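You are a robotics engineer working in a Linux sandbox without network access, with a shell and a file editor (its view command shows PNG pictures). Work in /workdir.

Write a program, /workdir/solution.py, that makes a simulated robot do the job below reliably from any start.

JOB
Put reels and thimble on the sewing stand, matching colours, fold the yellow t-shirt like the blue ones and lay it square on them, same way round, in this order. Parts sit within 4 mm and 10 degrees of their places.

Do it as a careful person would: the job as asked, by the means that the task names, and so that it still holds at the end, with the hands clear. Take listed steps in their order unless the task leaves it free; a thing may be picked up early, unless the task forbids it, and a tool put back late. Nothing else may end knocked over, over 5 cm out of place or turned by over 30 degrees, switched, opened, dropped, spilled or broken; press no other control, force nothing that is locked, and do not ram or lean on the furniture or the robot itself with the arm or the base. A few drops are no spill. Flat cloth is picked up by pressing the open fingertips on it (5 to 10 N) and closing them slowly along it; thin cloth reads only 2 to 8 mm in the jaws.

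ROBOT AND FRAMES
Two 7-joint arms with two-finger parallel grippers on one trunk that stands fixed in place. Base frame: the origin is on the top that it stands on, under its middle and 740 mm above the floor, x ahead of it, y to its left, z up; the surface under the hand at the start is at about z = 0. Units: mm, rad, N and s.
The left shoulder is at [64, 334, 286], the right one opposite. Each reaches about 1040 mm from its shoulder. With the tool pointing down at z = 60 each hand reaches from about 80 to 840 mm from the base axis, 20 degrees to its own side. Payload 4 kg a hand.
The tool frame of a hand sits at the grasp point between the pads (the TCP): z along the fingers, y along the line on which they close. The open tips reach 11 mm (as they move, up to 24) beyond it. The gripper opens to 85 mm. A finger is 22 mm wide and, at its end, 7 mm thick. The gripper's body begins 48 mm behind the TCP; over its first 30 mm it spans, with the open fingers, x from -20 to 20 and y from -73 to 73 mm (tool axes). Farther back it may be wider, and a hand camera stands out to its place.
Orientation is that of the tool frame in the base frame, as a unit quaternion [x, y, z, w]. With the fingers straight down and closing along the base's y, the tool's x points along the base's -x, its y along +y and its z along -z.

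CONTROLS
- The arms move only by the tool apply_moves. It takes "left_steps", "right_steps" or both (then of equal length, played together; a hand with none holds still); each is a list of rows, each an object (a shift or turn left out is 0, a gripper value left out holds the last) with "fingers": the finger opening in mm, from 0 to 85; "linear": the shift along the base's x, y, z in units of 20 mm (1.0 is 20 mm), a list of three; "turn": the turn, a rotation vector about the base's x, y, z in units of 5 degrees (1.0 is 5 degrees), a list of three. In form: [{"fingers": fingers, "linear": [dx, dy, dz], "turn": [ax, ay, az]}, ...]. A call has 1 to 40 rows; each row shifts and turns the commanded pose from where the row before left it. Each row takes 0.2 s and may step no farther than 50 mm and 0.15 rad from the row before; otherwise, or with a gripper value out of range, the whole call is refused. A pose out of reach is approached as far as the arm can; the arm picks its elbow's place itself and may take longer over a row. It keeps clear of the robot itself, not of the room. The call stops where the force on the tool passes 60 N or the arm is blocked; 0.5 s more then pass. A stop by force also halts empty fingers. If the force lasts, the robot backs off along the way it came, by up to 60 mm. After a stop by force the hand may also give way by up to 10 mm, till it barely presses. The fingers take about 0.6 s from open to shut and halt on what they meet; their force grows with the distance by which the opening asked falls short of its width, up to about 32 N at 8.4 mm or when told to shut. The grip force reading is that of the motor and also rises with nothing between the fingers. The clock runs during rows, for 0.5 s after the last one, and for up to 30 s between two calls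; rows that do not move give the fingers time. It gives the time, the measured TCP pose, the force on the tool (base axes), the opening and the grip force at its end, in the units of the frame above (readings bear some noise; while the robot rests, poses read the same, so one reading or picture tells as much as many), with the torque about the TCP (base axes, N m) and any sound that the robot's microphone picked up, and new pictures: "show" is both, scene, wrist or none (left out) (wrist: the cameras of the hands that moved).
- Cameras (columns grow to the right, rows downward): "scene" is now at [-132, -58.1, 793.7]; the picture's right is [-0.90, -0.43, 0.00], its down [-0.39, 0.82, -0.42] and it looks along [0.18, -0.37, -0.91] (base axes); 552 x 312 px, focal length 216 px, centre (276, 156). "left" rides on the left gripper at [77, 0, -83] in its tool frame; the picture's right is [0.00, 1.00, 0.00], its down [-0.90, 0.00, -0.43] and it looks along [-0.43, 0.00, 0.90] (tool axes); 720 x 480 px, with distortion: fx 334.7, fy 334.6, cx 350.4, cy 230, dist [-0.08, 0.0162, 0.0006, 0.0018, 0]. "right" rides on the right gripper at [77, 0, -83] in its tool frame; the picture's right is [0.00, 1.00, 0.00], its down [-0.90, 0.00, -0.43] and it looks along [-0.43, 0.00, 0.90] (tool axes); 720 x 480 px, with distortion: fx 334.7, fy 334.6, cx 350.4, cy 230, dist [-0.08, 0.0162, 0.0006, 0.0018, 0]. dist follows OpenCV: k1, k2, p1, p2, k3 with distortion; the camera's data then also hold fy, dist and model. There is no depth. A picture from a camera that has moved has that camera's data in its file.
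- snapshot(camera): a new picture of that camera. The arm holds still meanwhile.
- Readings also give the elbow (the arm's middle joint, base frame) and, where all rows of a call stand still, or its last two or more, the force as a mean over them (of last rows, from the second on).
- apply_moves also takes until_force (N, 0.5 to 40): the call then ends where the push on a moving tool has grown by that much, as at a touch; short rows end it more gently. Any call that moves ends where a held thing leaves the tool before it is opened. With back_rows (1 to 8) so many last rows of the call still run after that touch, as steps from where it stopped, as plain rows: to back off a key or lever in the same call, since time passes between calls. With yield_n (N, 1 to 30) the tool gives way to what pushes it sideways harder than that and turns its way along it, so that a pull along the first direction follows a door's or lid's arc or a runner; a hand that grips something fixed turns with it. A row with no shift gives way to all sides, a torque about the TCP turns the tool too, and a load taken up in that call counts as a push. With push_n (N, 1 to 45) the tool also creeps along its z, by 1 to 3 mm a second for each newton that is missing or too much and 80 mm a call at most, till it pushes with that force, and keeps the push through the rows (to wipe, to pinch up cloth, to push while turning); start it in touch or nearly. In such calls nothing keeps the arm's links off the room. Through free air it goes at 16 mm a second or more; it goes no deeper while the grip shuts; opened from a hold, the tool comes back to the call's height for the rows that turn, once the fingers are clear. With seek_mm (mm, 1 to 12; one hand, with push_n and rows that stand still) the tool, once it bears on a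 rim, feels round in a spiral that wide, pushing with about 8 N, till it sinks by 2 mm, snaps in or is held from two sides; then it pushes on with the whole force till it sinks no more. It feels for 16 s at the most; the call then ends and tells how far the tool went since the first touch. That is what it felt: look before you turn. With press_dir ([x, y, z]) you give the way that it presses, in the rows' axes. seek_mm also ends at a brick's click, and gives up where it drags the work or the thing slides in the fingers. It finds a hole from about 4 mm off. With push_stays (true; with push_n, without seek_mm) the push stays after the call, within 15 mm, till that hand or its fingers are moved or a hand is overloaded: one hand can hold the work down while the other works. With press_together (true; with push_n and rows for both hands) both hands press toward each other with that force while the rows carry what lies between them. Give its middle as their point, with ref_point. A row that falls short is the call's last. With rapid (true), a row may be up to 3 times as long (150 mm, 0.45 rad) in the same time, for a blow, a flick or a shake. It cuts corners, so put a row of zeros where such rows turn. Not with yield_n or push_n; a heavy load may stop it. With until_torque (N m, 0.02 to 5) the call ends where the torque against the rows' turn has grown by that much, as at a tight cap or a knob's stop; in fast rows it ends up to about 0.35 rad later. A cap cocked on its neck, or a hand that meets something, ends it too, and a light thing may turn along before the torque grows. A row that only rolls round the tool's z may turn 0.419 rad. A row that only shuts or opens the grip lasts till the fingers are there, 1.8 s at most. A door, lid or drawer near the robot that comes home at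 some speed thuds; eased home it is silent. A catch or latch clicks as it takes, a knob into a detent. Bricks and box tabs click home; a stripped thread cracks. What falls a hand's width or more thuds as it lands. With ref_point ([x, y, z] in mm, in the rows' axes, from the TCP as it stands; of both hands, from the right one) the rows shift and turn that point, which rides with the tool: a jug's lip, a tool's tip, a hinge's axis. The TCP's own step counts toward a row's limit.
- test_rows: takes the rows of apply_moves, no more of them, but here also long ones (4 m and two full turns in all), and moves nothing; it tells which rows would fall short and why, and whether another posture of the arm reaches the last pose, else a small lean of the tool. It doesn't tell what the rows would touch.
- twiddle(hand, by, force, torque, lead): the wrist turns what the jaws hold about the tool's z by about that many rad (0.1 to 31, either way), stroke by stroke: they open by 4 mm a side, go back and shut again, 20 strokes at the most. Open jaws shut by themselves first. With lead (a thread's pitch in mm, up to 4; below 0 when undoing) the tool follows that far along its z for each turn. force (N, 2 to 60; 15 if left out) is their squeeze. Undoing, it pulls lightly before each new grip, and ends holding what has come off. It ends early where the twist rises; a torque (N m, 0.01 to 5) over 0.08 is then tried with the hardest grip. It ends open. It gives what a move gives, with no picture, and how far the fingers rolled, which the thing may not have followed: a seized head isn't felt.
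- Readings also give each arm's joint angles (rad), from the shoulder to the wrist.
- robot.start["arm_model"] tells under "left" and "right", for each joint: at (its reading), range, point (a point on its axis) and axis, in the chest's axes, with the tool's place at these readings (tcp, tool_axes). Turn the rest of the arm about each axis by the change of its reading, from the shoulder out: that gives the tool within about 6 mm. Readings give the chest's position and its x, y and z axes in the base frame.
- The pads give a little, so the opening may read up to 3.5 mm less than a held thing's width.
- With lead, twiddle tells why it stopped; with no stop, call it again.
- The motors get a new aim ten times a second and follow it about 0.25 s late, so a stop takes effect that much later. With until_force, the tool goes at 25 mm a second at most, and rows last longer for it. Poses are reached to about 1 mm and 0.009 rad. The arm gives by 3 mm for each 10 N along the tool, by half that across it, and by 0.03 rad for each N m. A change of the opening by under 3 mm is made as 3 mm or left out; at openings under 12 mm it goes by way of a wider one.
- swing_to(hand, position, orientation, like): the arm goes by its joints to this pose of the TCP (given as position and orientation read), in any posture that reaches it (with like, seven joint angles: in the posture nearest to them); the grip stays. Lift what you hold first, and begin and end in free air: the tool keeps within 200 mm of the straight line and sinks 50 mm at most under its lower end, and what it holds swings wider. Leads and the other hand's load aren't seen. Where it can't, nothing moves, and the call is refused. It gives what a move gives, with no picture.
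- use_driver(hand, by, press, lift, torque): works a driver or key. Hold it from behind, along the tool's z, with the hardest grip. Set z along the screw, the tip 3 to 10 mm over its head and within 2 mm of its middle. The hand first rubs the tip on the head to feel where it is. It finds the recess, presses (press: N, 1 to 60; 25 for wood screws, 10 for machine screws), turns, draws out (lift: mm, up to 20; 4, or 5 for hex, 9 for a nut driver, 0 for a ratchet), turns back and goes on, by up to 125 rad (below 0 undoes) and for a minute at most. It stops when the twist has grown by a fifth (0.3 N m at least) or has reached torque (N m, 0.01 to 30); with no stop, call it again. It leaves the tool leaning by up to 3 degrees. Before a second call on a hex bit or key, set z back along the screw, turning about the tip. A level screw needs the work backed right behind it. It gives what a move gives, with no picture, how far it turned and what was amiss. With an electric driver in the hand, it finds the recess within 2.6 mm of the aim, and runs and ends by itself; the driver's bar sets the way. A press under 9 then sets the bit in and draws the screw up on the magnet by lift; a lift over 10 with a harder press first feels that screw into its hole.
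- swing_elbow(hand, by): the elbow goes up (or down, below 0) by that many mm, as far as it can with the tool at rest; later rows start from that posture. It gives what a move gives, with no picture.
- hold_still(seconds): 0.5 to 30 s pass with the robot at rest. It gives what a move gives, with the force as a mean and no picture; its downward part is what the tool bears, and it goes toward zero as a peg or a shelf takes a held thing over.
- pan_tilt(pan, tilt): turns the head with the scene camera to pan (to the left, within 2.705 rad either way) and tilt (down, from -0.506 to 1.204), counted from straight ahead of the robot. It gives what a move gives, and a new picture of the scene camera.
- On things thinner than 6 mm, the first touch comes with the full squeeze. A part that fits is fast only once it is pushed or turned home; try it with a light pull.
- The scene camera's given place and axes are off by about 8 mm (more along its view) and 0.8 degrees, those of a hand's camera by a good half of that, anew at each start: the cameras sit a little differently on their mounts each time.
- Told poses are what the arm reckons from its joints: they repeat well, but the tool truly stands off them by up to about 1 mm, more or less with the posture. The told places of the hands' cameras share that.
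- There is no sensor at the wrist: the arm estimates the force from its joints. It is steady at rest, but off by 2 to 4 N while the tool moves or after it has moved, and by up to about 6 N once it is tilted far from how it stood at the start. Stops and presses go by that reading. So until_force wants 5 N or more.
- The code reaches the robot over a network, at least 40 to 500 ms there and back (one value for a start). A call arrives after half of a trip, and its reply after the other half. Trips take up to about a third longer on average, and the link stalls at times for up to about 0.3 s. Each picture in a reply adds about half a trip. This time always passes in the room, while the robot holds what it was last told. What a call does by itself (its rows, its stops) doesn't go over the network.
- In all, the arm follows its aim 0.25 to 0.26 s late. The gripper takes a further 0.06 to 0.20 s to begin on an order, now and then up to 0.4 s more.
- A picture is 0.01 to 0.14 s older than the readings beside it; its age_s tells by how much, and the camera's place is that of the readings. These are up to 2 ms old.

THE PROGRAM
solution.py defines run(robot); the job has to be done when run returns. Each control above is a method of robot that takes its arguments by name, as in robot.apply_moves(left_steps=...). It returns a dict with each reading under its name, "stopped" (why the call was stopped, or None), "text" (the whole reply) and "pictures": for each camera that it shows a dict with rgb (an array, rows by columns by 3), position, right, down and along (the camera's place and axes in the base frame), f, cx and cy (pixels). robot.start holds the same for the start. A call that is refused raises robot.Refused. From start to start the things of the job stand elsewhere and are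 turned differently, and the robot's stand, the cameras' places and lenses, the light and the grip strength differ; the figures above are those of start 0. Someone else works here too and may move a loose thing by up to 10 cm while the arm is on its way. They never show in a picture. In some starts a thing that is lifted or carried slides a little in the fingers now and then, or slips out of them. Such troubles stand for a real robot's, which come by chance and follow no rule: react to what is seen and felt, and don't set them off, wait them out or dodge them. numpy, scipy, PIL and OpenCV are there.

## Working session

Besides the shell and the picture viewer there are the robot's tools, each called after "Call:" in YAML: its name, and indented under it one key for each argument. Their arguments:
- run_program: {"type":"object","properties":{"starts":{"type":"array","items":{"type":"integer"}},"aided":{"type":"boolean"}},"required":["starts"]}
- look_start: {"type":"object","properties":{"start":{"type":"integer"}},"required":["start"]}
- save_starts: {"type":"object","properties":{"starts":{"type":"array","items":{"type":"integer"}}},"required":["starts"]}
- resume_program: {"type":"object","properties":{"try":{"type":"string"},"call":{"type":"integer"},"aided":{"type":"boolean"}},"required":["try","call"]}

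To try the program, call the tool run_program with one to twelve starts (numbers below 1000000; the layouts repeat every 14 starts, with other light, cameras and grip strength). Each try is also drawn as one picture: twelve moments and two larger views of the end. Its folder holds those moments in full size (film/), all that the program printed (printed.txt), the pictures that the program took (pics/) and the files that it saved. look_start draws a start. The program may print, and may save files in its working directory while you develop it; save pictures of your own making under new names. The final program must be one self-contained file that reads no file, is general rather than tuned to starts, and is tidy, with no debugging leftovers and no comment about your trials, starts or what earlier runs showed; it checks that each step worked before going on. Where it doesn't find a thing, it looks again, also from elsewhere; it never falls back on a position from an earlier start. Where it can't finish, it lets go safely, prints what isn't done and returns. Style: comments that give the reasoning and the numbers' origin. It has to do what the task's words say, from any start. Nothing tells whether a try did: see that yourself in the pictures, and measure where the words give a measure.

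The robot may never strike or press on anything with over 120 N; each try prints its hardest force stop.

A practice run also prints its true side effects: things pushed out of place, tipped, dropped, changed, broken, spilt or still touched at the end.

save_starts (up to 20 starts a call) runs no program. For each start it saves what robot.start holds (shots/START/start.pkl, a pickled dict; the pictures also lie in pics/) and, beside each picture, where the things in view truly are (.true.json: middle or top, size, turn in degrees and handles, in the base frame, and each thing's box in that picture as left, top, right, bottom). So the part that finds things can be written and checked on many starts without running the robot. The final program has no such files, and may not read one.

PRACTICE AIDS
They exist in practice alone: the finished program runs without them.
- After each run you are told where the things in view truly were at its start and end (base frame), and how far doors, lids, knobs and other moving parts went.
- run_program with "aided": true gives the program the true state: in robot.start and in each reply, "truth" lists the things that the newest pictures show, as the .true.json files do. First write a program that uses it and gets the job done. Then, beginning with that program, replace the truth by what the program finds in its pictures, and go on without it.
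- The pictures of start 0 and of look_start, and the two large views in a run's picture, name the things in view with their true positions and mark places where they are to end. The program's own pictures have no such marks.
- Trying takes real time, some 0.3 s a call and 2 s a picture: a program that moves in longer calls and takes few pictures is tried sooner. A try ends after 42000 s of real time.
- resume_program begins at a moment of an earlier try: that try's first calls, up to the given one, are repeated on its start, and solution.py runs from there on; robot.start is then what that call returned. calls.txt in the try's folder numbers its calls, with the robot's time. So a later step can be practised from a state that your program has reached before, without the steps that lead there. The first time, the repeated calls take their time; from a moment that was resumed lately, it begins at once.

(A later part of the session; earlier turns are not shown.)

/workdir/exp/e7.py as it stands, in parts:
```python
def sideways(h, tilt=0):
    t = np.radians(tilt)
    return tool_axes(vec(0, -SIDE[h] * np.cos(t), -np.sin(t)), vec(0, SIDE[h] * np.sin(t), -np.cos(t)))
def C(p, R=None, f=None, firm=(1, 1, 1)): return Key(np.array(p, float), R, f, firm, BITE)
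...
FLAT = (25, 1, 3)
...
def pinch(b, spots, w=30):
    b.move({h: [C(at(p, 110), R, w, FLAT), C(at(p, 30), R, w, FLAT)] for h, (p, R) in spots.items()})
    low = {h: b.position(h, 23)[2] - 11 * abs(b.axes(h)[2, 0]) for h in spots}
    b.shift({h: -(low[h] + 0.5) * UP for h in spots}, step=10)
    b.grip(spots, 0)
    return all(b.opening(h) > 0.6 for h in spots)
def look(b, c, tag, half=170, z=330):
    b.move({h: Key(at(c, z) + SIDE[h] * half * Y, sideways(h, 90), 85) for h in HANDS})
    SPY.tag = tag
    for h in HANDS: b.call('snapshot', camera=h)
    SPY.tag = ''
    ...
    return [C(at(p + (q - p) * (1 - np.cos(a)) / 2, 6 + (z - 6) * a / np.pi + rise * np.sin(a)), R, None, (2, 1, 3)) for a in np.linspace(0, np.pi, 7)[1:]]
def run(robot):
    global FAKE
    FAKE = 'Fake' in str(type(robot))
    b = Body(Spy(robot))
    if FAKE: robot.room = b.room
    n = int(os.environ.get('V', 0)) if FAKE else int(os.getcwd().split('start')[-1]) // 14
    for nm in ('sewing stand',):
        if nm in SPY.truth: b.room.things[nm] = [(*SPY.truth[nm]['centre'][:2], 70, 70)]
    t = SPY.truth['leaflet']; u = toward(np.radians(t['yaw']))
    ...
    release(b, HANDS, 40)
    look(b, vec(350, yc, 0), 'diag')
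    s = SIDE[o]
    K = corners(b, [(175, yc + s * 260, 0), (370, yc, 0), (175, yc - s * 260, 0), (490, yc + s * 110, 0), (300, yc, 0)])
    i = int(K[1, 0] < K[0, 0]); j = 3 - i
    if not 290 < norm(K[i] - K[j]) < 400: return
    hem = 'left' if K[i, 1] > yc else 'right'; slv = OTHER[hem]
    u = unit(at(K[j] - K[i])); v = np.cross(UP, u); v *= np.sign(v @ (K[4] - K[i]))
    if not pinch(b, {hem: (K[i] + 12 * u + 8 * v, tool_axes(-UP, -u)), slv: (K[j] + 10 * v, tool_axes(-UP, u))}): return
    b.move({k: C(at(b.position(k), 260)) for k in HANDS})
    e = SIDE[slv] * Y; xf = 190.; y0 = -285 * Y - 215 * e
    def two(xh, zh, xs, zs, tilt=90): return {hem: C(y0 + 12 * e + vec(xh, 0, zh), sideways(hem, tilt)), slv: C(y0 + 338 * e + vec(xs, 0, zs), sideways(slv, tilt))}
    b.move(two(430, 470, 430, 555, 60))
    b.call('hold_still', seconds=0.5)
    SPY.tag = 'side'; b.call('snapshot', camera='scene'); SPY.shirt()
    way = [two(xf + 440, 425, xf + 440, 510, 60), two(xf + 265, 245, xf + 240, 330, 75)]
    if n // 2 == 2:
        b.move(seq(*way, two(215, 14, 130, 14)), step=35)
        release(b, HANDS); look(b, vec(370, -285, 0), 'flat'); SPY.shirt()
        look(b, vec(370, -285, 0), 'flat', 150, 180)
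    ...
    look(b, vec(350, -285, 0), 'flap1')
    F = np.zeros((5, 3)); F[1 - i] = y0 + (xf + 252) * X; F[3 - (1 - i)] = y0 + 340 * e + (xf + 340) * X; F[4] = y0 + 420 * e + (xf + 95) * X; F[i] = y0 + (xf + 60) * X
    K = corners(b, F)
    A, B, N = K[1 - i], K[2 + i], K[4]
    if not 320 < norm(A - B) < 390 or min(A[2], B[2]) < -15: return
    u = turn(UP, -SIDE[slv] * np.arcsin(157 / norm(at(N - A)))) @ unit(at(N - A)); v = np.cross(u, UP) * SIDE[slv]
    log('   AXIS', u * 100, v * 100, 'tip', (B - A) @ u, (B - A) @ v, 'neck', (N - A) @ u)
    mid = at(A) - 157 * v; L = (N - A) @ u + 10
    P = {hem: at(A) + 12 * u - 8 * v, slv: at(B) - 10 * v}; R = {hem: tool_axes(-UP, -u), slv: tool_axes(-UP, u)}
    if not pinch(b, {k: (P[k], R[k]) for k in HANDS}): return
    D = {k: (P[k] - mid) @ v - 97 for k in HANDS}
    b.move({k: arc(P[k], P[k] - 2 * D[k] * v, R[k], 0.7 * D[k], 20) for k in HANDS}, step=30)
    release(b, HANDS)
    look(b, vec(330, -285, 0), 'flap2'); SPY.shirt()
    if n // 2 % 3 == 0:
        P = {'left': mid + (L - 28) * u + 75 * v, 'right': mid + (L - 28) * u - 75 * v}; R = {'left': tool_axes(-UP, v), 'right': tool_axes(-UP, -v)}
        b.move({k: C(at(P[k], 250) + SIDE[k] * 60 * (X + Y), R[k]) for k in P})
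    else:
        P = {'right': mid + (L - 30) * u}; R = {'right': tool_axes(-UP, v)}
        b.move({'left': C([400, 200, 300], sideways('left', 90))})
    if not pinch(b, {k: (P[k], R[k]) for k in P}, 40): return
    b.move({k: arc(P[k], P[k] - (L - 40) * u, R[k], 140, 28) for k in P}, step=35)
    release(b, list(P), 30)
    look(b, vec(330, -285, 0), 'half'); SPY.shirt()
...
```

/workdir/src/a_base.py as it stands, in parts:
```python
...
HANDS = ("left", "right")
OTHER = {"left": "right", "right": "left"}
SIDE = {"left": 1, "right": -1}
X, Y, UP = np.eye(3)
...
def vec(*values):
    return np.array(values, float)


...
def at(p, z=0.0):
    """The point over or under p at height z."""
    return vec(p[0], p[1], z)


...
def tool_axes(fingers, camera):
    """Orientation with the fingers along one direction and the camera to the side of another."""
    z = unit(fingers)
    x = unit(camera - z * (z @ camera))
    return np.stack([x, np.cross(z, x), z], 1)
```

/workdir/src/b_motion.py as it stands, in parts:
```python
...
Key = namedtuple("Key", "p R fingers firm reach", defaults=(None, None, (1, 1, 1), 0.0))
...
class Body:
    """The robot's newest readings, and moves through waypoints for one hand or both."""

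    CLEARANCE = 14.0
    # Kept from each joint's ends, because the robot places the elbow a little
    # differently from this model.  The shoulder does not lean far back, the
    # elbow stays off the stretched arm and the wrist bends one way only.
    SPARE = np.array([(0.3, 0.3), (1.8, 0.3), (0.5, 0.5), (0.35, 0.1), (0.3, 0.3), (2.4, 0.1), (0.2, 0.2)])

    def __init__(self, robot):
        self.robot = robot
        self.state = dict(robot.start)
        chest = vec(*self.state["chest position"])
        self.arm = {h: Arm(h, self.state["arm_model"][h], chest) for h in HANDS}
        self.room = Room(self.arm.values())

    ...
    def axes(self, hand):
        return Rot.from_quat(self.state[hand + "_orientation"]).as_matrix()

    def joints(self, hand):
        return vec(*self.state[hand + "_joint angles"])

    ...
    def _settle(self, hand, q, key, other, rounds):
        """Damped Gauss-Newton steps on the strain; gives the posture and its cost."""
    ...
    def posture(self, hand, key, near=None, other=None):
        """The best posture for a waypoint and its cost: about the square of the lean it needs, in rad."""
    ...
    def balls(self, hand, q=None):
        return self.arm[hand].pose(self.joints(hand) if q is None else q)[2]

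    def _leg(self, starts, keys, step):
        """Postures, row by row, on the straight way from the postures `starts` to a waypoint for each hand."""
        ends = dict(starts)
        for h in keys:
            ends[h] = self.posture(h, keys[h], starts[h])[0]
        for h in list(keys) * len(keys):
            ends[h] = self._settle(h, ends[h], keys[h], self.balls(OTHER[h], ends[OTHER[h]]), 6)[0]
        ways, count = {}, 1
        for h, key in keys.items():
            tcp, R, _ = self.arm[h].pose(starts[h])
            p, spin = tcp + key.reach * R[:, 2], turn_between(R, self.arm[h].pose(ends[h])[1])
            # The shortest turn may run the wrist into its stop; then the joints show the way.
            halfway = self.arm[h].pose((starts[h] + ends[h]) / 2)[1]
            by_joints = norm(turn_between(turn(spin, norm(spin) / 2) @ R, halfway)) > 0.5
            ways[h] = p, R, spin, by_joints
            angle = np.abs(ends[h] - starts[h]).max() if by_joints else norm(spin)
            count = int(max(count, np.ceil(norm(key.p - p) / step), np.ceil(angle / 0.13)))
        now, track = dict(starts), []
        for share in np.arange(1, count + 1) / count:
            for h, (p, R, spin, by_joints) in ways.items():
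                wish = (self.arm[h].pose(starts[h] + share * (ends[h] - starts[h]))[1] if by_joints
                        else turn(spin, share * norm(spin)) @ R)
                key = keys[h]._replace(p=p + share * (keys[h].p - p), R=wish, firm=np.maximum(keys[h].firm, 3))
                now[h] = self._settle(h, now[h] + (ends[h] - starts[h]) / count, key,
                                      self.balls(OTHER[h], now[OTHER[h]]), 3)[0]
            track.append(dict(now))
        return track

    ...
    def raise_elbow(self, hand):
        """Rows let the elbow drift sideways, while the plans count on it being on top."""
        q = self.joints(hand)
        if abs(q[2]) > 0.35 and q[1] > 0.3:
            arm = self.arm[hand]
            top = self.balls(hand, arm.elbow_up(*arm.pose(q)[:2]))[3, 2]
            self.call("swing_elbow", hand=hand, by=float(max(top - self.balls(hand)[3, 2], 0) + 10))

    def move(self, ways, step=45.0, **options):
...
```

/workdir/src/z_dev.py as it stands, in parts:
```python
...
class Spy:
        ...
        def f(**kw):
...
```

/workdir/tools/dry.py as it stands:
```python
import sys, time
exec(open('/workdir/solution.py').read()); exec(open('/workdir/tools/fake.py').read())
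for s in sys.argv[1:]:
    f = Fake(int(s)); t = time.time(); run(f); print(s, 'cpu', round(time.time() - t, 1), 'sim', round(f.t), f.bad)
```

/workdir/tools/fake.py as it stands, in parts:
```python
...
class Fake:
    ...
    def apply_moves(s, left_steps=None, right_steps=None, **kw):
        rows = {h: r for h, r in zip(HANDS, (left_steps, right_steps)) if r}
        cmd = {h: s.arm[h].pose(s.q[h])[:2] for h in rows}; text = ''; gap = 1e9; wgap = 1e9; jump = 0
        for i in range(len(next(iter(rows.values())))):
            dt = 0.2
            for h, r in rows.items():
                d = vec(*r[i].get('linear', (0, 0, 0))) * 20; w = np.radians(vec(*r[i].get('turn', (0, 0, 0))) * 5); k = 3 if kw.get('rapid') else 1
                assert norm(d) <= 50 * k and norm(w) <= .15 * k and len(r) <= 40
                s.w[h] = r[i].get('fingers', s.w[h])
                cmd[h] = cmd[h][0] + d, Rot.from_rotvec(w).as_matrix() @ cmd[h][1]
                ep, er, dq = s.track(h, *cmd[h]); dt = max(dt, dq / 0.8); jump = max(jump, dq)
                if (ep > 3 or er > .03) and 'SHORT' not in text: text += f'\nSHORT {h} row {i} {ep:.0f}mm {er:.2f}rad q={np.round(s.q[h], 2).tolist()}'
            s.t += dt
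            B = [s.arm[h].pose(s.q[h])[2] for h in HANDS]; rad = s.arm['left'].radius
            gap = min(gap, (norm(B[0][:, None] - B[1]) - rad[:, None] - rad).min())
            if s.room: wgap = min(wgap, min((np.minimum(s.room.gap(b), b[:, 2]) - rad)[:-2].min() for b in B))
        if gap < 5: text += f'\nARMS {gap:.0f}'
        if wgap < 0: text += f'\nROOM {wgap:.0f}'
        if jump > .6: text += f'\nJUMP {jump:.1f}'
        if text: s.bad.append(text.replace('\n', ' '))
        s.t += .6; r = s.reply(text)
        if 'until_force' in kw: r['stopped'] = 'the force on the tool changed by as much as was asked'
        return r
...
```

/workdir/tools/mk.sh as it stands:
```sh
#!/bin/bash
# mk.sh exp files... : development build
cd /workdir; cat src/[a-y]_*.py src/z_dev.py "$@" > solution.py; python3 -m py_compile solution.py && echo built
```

```bash
cd /workdir && python3 - <<'E'
s=open('src/b_motion.py').read()
old=s[s.index("    def _leg(self"):s.index("        ways, count = {}, 1")]
new='''    def _postures(self, starts, keys):
        """Postures of both arms at a waypoint for each hand that moves, and what they cost."""
        ends, costs = dict(starts), {}
        for h in keys:
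            ends[h] = self.posture(h, keys[h], starts[h])[0]
        for h in list(keys) * len(keys):
            ends[h], costs[h] = self._settle(h, ends[h], keys[h], self.balls(OTHER[h], ends[OTHER[h]]), 6)
        return ends, sum(costs.values())

    def effort(self, ways):
        """How awkward a plan is.  Beyond its first waypoint the wrist must not have to unwind."""
        postures, total = {h: self.joints(h) for h in HANDS}, 0.0
        for index, keys in enumerate(zip(*ways.values())):
            ends, cost = self._postures(postures, dict(zip(ways, keys)))
            travel = max(np.abs(ends[h] - postures[h]).max() for h in ways)
            total += cost + 0.01 * travel ** 2 + 50 * (index > 0 and travel > np.pi)
            total += 0.003 * sum(ends[h][6] ** 2 for h in ways)
            postures = ends
        return total

    def _leg(self, starts, keys, step):
        """Postures, row by row, on the straight way from the postures `starts` to a waypoint for each hand."""
        ends = self._postures(starts, keys)[0]
'''
s=s.replace(old,new)
open('src/b_motion.py','w').write(s)
s=open('tools/fake.py').read()
s=s.replace("- rad)[:-2].min()","- rad)[1:-2].min()")
open('tools/fake.py','w').write(s)
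s=open('tools/dry.py').read()
s=s.replace("f.bad)","len(f.bad))")
open('tools/dry.py','w').write(s)

s=open('exp/e7.py').read()
s=s.replace("""    b.move({h: Key(at(c, z) + SIDE[h] * half * Y, sideways(h, 90), 85) for h in HANDS})""",
"""    b.move({h: Key(at(c, z) + SIDE[h] * half * Y, tool_axes(-UP, b.axes(h)[:, 0]), 85) for h in HANDS})""")
s=s.replace("half=170","half=150")
s=s.replace("def run(robot):","""def choose(b, options): return min(options, key=b.effort)
def flips(hands): return [dict(zip(hands, s)) for s in (((1, 1), (1, -1), (-1, 1), (-1, -1)) if len(hands) == 2 else ((1,), (-1,)))]
def run(robot):""")
s=s.replace("""    if not pinch(b, {hem: (K[i] + 12 * u + 8 * v, tool_axes(-UP, -u)), slv: (K[j] + 10 * v, tool_axes(-UP, u))}): return
""","""    P = {hem: at(K[i]) + 12 * u + 8 * v, slv: at(K[j]) + 10 * v}
    e = SIDE[slv] * Y; xf = 190.; y0 = -285 * Y - 215 * e
    S = min(flips(HANDS), key=lambda S: b.effort({k: [C(at(P[k], 8), tool_axes(-UP, S[k] * u), None, FLAT), C(y0 + 338 * e * (k == slv) + vec(170, 0, 150), tool_axes(-UP, S[k] * e))] for k in HANDS}))
    if not pinch(b, {k: (P[k], tool_axes(-UP, S[k] * u)) for k in HANDS}): return
""")
s=s.replace("""    e = SIDE[slv] * Y; xf = 190.; y0 = -285 * Y - 215 * e
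    def two(xh, zh, xs, zs, tilt=90): return {hem: C(y0 + 12 * e + vec(xh, 0, zh), sideways(hem, tilt)), slv: C(y0 + 338 * e + vec(xs, 0, zs), sideways(slv, tilt))}""",
"""    def two(xh, zh, xs, zs, tilt=90):
        R = {k: tool_axes(sideways(k, tilt)[:, 2] + X * (90 - tilt) / 60, S[k] * e) for k in HANDS}
        return {hem: C(y0 + 12 * e + vec(xh, 0, zh), R[hem], None, (1, 1, 3)), slv: C(y0 + 338 * e + vec(xs, 0, zs), R[slv], None, (1, 1, 3))}""")
s=s.replace("""; R = {hem: tool_axes(-UP, -u), slv: tool_axes(-UP, u)}
    if not pinch(b, {k: (P[k], R[k]) for k in HANDS}): return
    D = {k: (P[k] - mid) @ v - 97 for k in HANDS}
""","""
    D = {k: (P[k] - mid) @ v - 97 for k in HANDS}
    R = {k: w[0].R for k, w in choose(b, [{k: [C(at(p, 8), tool_axes(-UP, S[k] * u), None, FLAT) for p in (P[k], P[k] - 2 * D[k] * v)] for k in HANDS} for S in flips(HANDS)]).items()}
    if not pinch(b, {k: (P[k], R[k]) for k in HANDS}): return
""")
s=s.replace("""R = {'left': tool_axes(-UP, v), 'right': tool_axes(-UP, -v)}""","""R = {'left': tool_axes(-UP, v), 'right': tool_axes(-UP, v)}""")
s=s.replace("(L - 28) * u + 75 * v","(L - 28) * u + 80 * v").replace("(L - 28) * u - 75 * v","(L - 28) * u - 80 * v")
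open('exp/e7.py','w').write(s)
E
tools/mk.sh exp/e7.py && for v in 0 1 2 7; do V=$v OMP_NUM_THREADS=1 python3 tools/dry.py 6 | grep -E "ROOM|ARMS|SHORT|JUMP|cpu| (3[0-9]|40) t" | cut -c1-300; done
```

```text
built
#3 run 40 t10 +8.6 r0 l:[314,-320,269] w45.0 F[0,0,0] q[1.3,1.0,0.8,0.5,-0.8,1.7,-2.5] r:[365,-415,354] w85.0 F[0,0,0] q[-1.3,0.6,-0.6,1.6,-0.6,1.8,-0.9]  
#66 pinch 15 t97 +3.7 r0 l:[357,-460,39] w40.0 F[0,0,0] q[1.7,1.3,0.8,1.3,0.2,-0.2,-0.8] r:[207,-474,47] w40.0 F[0,0,0] q[-0.6,0.5,0.3,2.4,-0.3,0.4,0.5]  ['ROOM -46']
#67 pinch 3 t99 +1.2 r0 l:[357,-460,20] w40.0 F[0,0,0] q[1.7,1.4,0.8,1.3,0.2,-0.2,-0.8] r:[207,-474,24] w40.0 F[0,0,0] q[-0.6,0.6,0.2,2.5,-0.3,0.3,0.5]  ['ROOM -49']
#68 pinch 1 t99 +0.8 r0 l:[357,-460,20] w3.0 F[0,0,0] q[1.7,1.4,0.8,1.3,0.2,-0.2,-0.8] r:[207,-474,24] w3.0 F[0,0,0] q[-0.6,0.6,0.2,2.5,-0.3,0.3,0.5]  ['ROOM -49']
#70 run 40 t111 +9.7 r0 l:[369,-156,143] w3.0 F[0,0,0] q[0.5,1.1,-1.1,1.0,0.7,1.5,-1.4] r:[205,-156,143] w3.0 F[0,0,0] q[0.3,0.1,-0.6,2.4,0.1,0.6,-1.0]  
6 cpu 2.5 sim 142 3
#3 run 40 t10 +8.6 r0 l:[392,112,360] w85.0 F[0,0,0] q[0.4,0.4,0.7,1.8,-1.0,1.8,-0.0] r:[290,-420,270] w45.0 F[0,0,0] q[-0.9,-0.1,-0.5,2.1,-0.0,1.2,-1.4]  
#37 pinch 40 t59 +8.6 r0 l:[432,-328,181] w30.0 F[0,0,0] q[1.4,1.3,-0.0,0.4,1.0,1.5,0.6] r:[233,-518,188] w30.0 F[0,0,0] q[-0.7,0.0,0.2,2.3,-0.0,0.8,0.7]  
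#39 pinch 3 t66 +1.2 r0 l:[472,-399,20] w30.0 F[0,0,0] q[1.3,1.5,-0.1,0.4,1.1,1.1,2.0] r:[186,-546,24] w30.0 F[0,0,0] q[-0.5,0.6,0.3,2.5,0.2,0.2,1.0]  ['ROOM -12']
#40 pinch 1 t67 +0.8 r0 l:[472,-399,20] w3.0 F[0,0,0] q[1.3,1.5,-0.1,0.4,1.1,1.1,2.0] r:[186,-546,24] w3.0 F[0,0,0] q[-0.5,0.6,0.3,2.5,0.2,0.2,1.0]  ['ROOM -12']
#64 pinch 6 t103 +1.9 r0 l:[370,-98,46] w40.0 F[0,0,0] q[0.8,0.9,-0.1,1.3,-0.2,1.1,-0.7] r:[207,-98,47] w40.0 F[0,0,0] q[-1.4,-1.1,-1.7,2.3,-1.2,1.2,0.5]  ['ROOM -52']
#65 pinch 3 t105 +1.2 r0 l:[370,-98,25] w40.0 F[0,0,0] q[0.8,1.0,-0.1,1.3,-0.2,1.1,-0.7] r:[207,-98,23] w40.0 F[0,0,0] q[-1.4,-1.1,-1.7,2.3,-1.3,1.2,0.5]  ['ROOM -50']
#66 pinch 1 t105 +0.8 r0 l:[370,-98,25] w3.0 F[0,0,0] q[0.8,1.0,-0.1,1.3,-0.2,1.1,-0.7] r:[207,-98,23] w3.0 F[0,0,0] q[-1.4,-1.1,-1.7,2.3,-1.3,1.2,0.5]  ['ROOM -45']
#67 run 34 t116 +11.0 r0 l:[366,-479,42] w3.0 F[0,0,0] q[1.1,1.3,-0.1,0.5,-0.3,0.8,-1.2] r:[209,-488,45] w3.0 F[0,0,0] q[-3.1,-1.2,-1.5,2.4,-1.1,1.3,2.3]  ['SHORT right row 2 11mm 0.01rad q=[-1.22, -1.07, -1.5, 2.53, -1.39, 1.16, 0.68]', 'ARMS -35', 'ROOM -54']
#68 release 1 t117 +0.8 r0 l:[366,-479,42] w30.0 F[0,0,0] q[1.1,1.3,-0.1,0.5,-0.3,0.8,-1.2] r:[209,-488,45] w30.0 F[0,0,0] q[-3.1,-1.2,-1.5,2.4,-1.1,1.3,2.3]  ['ARMS -9']
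#69 release 3 t118 +1.2 r0 l:[366,-479,112] w30.0 F[0,0,0] q[1.1,1.3,-0.0,0.4,-0.3,0.9,-1.2] r:[209,-488,115] w30.0 F[0,0,0] q[-3.0,-1.1,-1.3,2.3,-0.9,1.4,2.1]  ['ARMS -23']
#70 look 15 t122 +3.9 r0 l:[330,-135,330] w85.0 F[0,0,0] q[1.1,0.6,0.1,1.0,-0.1,1.6,-1.2] r:[330,-435,330] w85.0 F[0,0,0] q[-2.4,-0.7,-1.0,1.8,-0.6,1.7,1.4]  ['SHORT right row 2 4mm 0.00rad q=[-2.56, -0.76, -1.19, 2.53, -0.93, 0.95, 2.0]', 'ARMS -50']
#73 run 15 t126 +4.0 r0 r:[379,-629,339] w85.0 F[0,0,0] q[-3.1,-0.5,-1.8,1.5,-0.5,1.5,-0.3]  ['SHORT right row 14 20mm 0.09rad q=[-3.05, -0.5, -1.78, 1.47, -0.49, 1.45, -0.31]', 'ARMS -73']
6 cpu 2.8 sim 149 10
#3 run 40 t10 +8.6 r0 l:[314,-320,269] w45.0 F[0,0,0] q[1.3,1.0,0.8,0.5,-0.8,1.7,-2.5] r:[365,-415,354] w85.0 F[0,0,0] q[-1.3,0.6,-0.6,1.6,-0.6,1.8,-0.9]  
#65 run 38 t99 +8.2 r0 l:[400,200,317] w85.0 F[0,0,0] q[0.8,0.1,0.6,1.7,-0.1,1.3,-1.8]  
6 cpu 2.1 sim 141 0
#3 run 40 t10 +8.6 r0 l:[392,112,360] w85.0 F[0,0,0] q[0.4,0.4,0.7,1.8,-1.0,1.8,-0.0] r:[290,-420,270] w45.0 F[0,0,0] q[-0.9,-0.1,-0.5,2.1,-0.0,1.2,-1.4]  
#37 pinch 40 t59 +8.6 r0 l:[432,-328,181] w30.0 F[0,0,0] q[1.4,1.3,-0.0,0.4,1.0,1.5,0.6] r:[233,-518,188] w30.0 F[0,0,0] q[-0.7,0.0,0.2,2.3,-0.0,0.8,0.7]  
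#39 pinch 3 t66 +1.2 r0 l:[472,-399,20] w30.0 F[0,0,0] q[1.3,1.5,-0.1,0.4,1.1,1.1,2.0] r:[186,-546,24] w30.0 F[0,0,0] q[-0.5,0.6,0.3,2.5,0.2,0.2,1.0]  ['ROOM -12']
#40 pinch 1 t67 +0.8 r0 l:[472,-399,20] w3.0 F[0,0,0] q[1.3,1.5,-0.1,0.4,1.1,1.1,2.0] r:[186,-546,24] w3.0 F[0,0,0] q[-0.5,0.6,0.3,2.5,0.2,0.2,1.0]  ['ROOM -12']
#64 pinch 6 t103 +1.9 r0 l:[370,-98,46] w40.0 F[0,0,0] q[0.8,0.9,-0.1,1.3,-0.2,1.1,-0.7] r:[207,-98,47] w40.0 F[0,0,0] q[-1.4,-1.1,-1.7,2.3,-1.2,1.2,0.5]  ['ROOM -52']
#65 pinch 3 t105 +1.2 r0 l:[370,-98,25] w40.0 F[0,0,0] q[0.8,1.0,-0.1,1.3,-0.2,1.1,-0.7] r:[207,-98,23] w40.0 F[0,0,0] q[-1.4,-1.1,-1.7,2.3,-1.3,1.2,0.5]  ['ROOM -50']
#66 pinch 1 t105 +0.8 r0 l:[370,-98,25] w3.0 F[0,0,0] q[0.8,1.0,-0.1,1.3,-0.2,1.1,-0.7] r:[207,-98,23] w3.0 F[0,0,0] q[-1.4,-1.1,-1.7,2.3,-1.3,1.2,0.5]  ['ROOM -45']
#67 run 34 t116 +11.0 r0 l:[366,-479,42] w3.0 F[0,0,0] q[1.1,1.3,-0.1,0.5,-0.3,0.8,-1.2] r:[209,-488,45] w3.0 F[0,0,0] q[-3.1,-1.2,-1.5,2.4,-1.1,1.3,2.3]  ['SHORT right row 2 11mm 0.01rad q=[-1.22, -1.07, -1.5, 2.53, -1.39, 1.16, 0.68]', 'ARMS -35', 'ROOM -54']
#68 release 1 t117 +0.8 r0 l:[366,-479,42] w30.0 F[0,0,0] q[1.1,1.3,-0.1,0.5,-0.3,0.8,-1.2] r:[209,-488,45] w30.0 F[0,0,0] q[-3.1,-1.2,-1.5,2.4,-1.1,1.3,2.3]  ['ARMS -9']
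#69 release 3 t118 +1.2 r0 l:[366,-479,112] w30.0 F[0,0,0] q[1.1,1.3,-0.0,0.4,-0.3,0.9,-1.2] r:[209,-488,115] w30.0 F[0,0,0] q[-3.0,-1.1,-1.3,2.3,-0.9,1.4,2.1]  ['ARMS -23']
#70 look 15 t122 +3.9 r0 l:[330,-135,330] w85.0 F[0,0,0] q[1.1,0.6,0.1,1.0,-0.1,1.6,-1.2] r:[330,-435,330] w85.0 F[0,0,0] q[-2.4,-0.7,-1.0,1.8,-0.6,1.7,1.4]  ['SHORT right row 2 4mm 0.00rad q=[-2.56, -0.76, -1.19, 2.53, -0.93, 0.95, 2.0]', 'ARMS -50']
#73 run 15 t126 +4.0 r0 r:[379,-629,339] w85.0 F[0,0,0] q[-3.1,-0.5,-1.8,1.5,-0.5,1.5,-0.3]  ['SHORT right row 14 20mm 0.09rad q=[-3.05, -0.5, -1.78, 1.47, -0.49, 1.45, -0.31]', 'ARMS -73']
#74 run 37 t134 +8.2 r0 l:[282,-464,66] w65.0 F[0,0,0] q[1.3,1.3,0.0,0.5,0.1,1.0,-0.0]  
6 cpu 2.8 sim 155 10
```

```bash
cd /workdir && python3 - <<'E'
s=open('src/b_motion.py').read()
s=s.replace("(0.3, 0.3), (1.8, 0.3), (0.5, 0.5)","(0.3, 0.3), (2.42, 0.3), (0.5, 0.5)")
s=s.replace("The shoulder does not lean far back, the\n    # elbow stays off the stretched arm","The upper arm stays off the vertical, the\n    # elbow off the stretched arm,")
s=s.replace("if abs(q[2]) > 0.35 and q[1] > 0.3:","if abs(q[2]) > 0.45:")
open('src/b_motion.py','w').write(s)
E
tools/mk.sh exp/e7.py && for v in 0 1 2 7; do V=$v OMP_NUM_THREADS=1 python3 tools/dry.py 6 | grep -E "ROOM|ARMS|SHORT|JUMP|cpu|elbow| (3[0-9]|40) t" | cut -c1-240; done
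```

```text
built
#2 run 40 t9 +8.6 r0 l:[314,-320,269] w45.0 F[0,0,0] q[1.3,1.0,0.8,0.5,-0.8,1.7,-2.5] r:[365,-415,354] w85.0 F[0,0,0] q[-1.0,0.5,-0.2,1.6,-0.7,1.9,-0.7]  
#4 raise_elbow:swing_elbow 0 t11 +1.5 r0 l:[310,-328,267] w45.0 F[0,0,0] q[1.2,1.0,0.0,0.4,-0.1,1.6,-2.8]  
#17 raise_elbow:swing_elbow 0 t27 +1.5 r0 r:[370,-138,465] w3.0 F[0,0,0] q[-0.4,0.2,0.0,2.2,-1.3,1.8,-0.7]  
#29 raise_elbow:swing_elbow 0 t38 +1.5 r0 r:[371,-147,841] w3.0 F[0,0,0] q[-0.4,0.2,0.0,0.8,-1.7,2.0,-2.1]  
#32 raise_elbow:swing_elbow 0 t44 +1.5 r0 r:[414,-559,493] w3.0 F[0,0,0] q[-1.0,0.4,0.0,1.1,-0.7,1.9,-0.9]  
#46 raise_elbow:swing_elbow 0 t65 +1.5 r0 l:[423,-78,485] w3.0 F[0,0,0] q[1.0,0.2,0.0,1.2,0.2,1.3,0.7]  
#65 pinch 15 t97 +3.6 r0 l:[357,-460,38] w40.0 F[0,0,0] q[1.7,1.3,0.8,1.3,0.1,-0.3,-0.7] r:[207,-474,47] w40.0 F[0,0,0] q[-0.8,0.5,-0.1,2.4,0.0,0.4,0.0]  ['ROOM -49']
#66 pinch 3 t98 +1.2 r0 l:[357,-460,20] w40.0 F[0,0,0] q[1.7,1.4,0.8,1.3,0.1,-0.3,-0.7] r:[207,-474,24] w40.0 F[0,0,0] q[-0.8,0.6,-0.0,2.4,0.1,0.3,0.0]  ['ROOM -51']
#67 pinch 1 t99 +0.8 r0 l:[357,-460,20] w3.0 F[0,0,0] q[1.7,1.4,0.8,1.3,0.1,-0.3,-0.7] r:[207,-474,24] w3.0 F[0,0,0] q[-0.8,0.6,-0.0,2.4,0.1,0.3,0.0]  ['ROOM -51']
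#68 raise_elbow:swing_elbow 0 t100 +1.5 r0 l:[357,-460,20] w3.0 F[0,0,0] q[1.3,1.2,-0.0,1.3,2.5,0.5,-2.4]  
#69 run 40 t110 +9.3 r0 l:[371,-187,159] w3.0 F[0,0,0] q[0.6,1.2,-1.1,0.8,0.6,1.6,-1.3] r:[210,-188,159] w3.0 F[0,0,0] q[-0.1,0.2,-0.7,2.3,-0.0,0.9,-0.6]  
#73 raise_elbow:swing_elbow 0 t115 +1.5 r0 l:[370,-82,114] w30.0 F[0,0,0] q[0.8,0.8,0.0,1.3,-0.2,1.2,-0.7]  
#74 raise_elbow:swing_elbow 0 t117 +1.5 r0 r:[206,-82,115] w30.0 F[0,0,0] q[1.0,0.3,0.0,2.2,-0.1,0.6,-1.0]  
#78 raise_elbow:swing_elbow 0 t122 +1.5 r0 r:[330,-435,330] w85.0 F[0,0,0] q[-0.4,0.2,0.0,1.6,-0.0,1.7,0.4]  
6 cpu 2.6 sim 144 3
#2 run 40 t9 +8.6 r0 l:[392,112,360] w85.0 F[0,0,0] q[0.4,0.4,0.7,1.8,-1.0,1.8,-0.0] r:[288,-430,266] w45.0 F[0,0,0] q[-1.0,0.2,-0.0,2.0,-0.4,1.5,-0.8]  
#11 raise_elbow:swing_elbow 0 t25 +1.5 r0 l:[370,146,356] w85.0 F[0,0,0] q[-0.3,0.3,0.0,2.1,-1.1,1.5,-0.7]  
#17 raise_elbow:swing_elbow 0 t30 +1.5 r0 r:[371,-147,841] w3.0 F[0,0,0] q[-0.4,0.2,0.0,0.8,-1.7,2.0,-2.1]  
#20 raise_elbow:swing_elbow 0 t36 +1.5 r0 r:[369,-267,538] w60.0 F[0,0,0] q[-0.8,0.2,-0.1,1.7,-1.1,2.0,-1.1]  
#38 pinch 40 t62 +8.6 r0 l:[430,-325,184] w30.0 F[0,0,0] q[1.4,1.3,0.0,0.4,0.9,1.5,0.5] r:[239,-516,190] w30.0 F[0,0,0] q[-0.6,0.2,-0.0,2.1,0.2,1.1,0.3]  
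#40 pinch 3 t69 +1.2 r0 l:[472,-399,20] w30.0 F[0,0,0] q[1.3,1.5,-0.0,0.4,1.1,1.1,2.0] r:[186,-546,24] w30.0 F[0,0,0] q[-0.6,0.6,0.2,2.4,0.6,0.2,0.6]  ['ROOM -12']
#41 pinch 1 t70 +0.8 r0 l:[472,-399,20] w3.0 F[0,0,0] q[1.3,1.5,-0.0,0.4,1.1,1.1,2.0] r:[186,-546,24] w3.0 F[0,0,0] q[-0.6,0.6,0.2,2.4,0.6,0.2,0.6]  ['ROOM -12']
#63 raise_elbow:swing_elbow 0 t102 +1.5 r0 r:[330,-435,330] w85.0 F[0,0,0] q[-0.4,0.2,0.0,1.6,-0.0,1.7,2.0]  
#82 raise_elbow:swing_elbow 0 t139 +1.5 r0 l:[155,158,304] w3.0 F[0,0,0] q[1.1,0.2,0.0,1.8,0.0,1.7,1.1]  
6 cpu 2.7 sim 146 2
#2 run 40 t9 +8.6 r0 l:[314,-320,269] w45.0 F[0,0,0] q[1.3,1.0,0.8,0.5,-0.8,1.7,-2.5] r:[365,-415,354] w85.0 F[0,0,0] q[-1.0,0.5,-0.2,1.6,-0.7,1.9,-0.7]  
#4 raise_elbow:swing_elbow 0 t11 +1.5 r0 l:[310,-328,267] w45.0 F[0,0,0] q[1.2,1.0,0.0,0.4,-0.1,1.6,-2.8]  
#17 raise_elbow:swing_elbow 0 t27 +1.5 r0 r:[370,-138,465] w3.0 F[0,0,0] q[-0.4,0.2,0.0,2.2,-1.3,1.8,-0.7]  
#29 raise_elbow:swing_elbow 0 t38 +1.5 r0 r:[371,-147,841] w3.0 F[0,0,0] q[-0.4,0.2,0.0,0.8,-1.7,2.0,-2.1]  
#32 raise_elbow:swing_elbow 0 t44 +1.5 r0 r:[414,-559,493] w3.0 F[0,0,0] q[-1.0,0.4,0.0,1.1,-0.7,1.9,-0.9]  
#46 raise_elbow:swing_elbow 0 t65 +1.5 r0 l:[423,-78,485] w3.0 F[0,0,0] q[1.0,0.2,0.0,1.2,0.2,1.3,0.7]  
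#71 raise_elbow:swing_elbow 0 t109 +1.5 r0 l:[402,199,317] w85.0 F[0,0,0] q[0.4,0.2,0.0,1.6,-0.0,1.4,-1.9]  
#72 raise_elbow:swing_elbow 0 t111 +1.5 r0 r:[285,-80,115] w30.0 F[0,0,0] q[0.8,0.4,0.0,2.1,-0.0,0.6,-0.8]  
#82 raise_elbow:swing_elbow 0 t128 +1.5 r0 l:[285,-113,317] w3.0 F[0,0,0] q[1.1,0.5,0.0,1.2,-0.0,1.5,-1.1]  
6 cpu 2.2 sim 138 0
#2 run 40 t9 +8.6 r0 l:[392,112,360] w85.0 F[0,0,0] q[0.4,0.4,0.7,1.8,-1.0,1.8,-0.0] r:[288,-430,266] w45.0 F[0,0,0] q[-1.0,0.2,-0.0,2.0,-0.4,1.5,-0.8]  
#11 raise_elbow:swing_elbow 0 t25 +1.5 r0 l:[370,146,356] w85.0 F[0,0,0] q[-0.3,0.3,0.0,2.1,-1.1,1.5,-0.7]  
#17 raise_elbow:swing_elbow 0 t30 +1.5 r0 r:[371,-147,841] w3.0 F[0,0,0] q[-0.4,0.2,0.0,0.8,-1.7,2.0,-2.1]  
#20 raise_elbow:swing_elbow 0 t36 +1.5 r0 r:[369,-267,538] w60.0 F[0,0,0] q[-0.8,0.2,-0.1,1.7,-1.1,2.0,-1.1]  
#38 pinch 40 t62 +8.6 r0 l:[430,-325,184] w30.0 F[0,0,0] q[1.4,1.3,0.0,0.4,0.9,1.5,0.5] r:[239,-516,190] w30.0 F[0,0,0] q[-0.6,0.2,-0.0,2.1,0.2,1.1,0.3]  
#40 pinch 3 t69 +1.2 r0 l:[472,-399,20] w30.0 F[0,0,0] q[1.3,1.5,-0.0,0.4,1.1,1.1,2.0] r:[186,-546,24] w30.0 F[0,0,0] q[-0.6,0.6,0.2,2.4,0.6,0.2,0.6]  ['ROOM -12']
#41 pinch 1 t70 +0.8 r0 l:[472,-399,20] w3.0 F[0,0,0] q[1.3,1.5,-0.0,0.4,1.1,1.1,2.0] r:[186,-546,24] w3.0 F[0,0,0] q[-0.6,0.6,0.2,2.4,0.6,0.2,0.6]  ['ROOM -12']
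#63 raise_elbow:swing_elbow 0 t102 +1.5 r0 r:[330,-435,330] w85.0 F[0,0,0] q[-0.4,0.2,0.0,1.6,-0.0,1.7,2.0]  
#85 raise_elbow:swing_elbow 0 t147 +1.5 r0 l:[177,148,149] w60.0 F[0,0,0] q[1.0,0.1,0.0,2.3,0.0,0.8,1.2]  
6 cpu 2.7 sim 149 2
```

```bash
cd /workdir && sed -i "s/    if n \/\/ 2 % 3 == 0:/    if n \/\/ 2 in (0, 3, 5) and slv == 'left':/" exp/e7.py && tools/mk.sh exp/e7.py
```

```text
built
```

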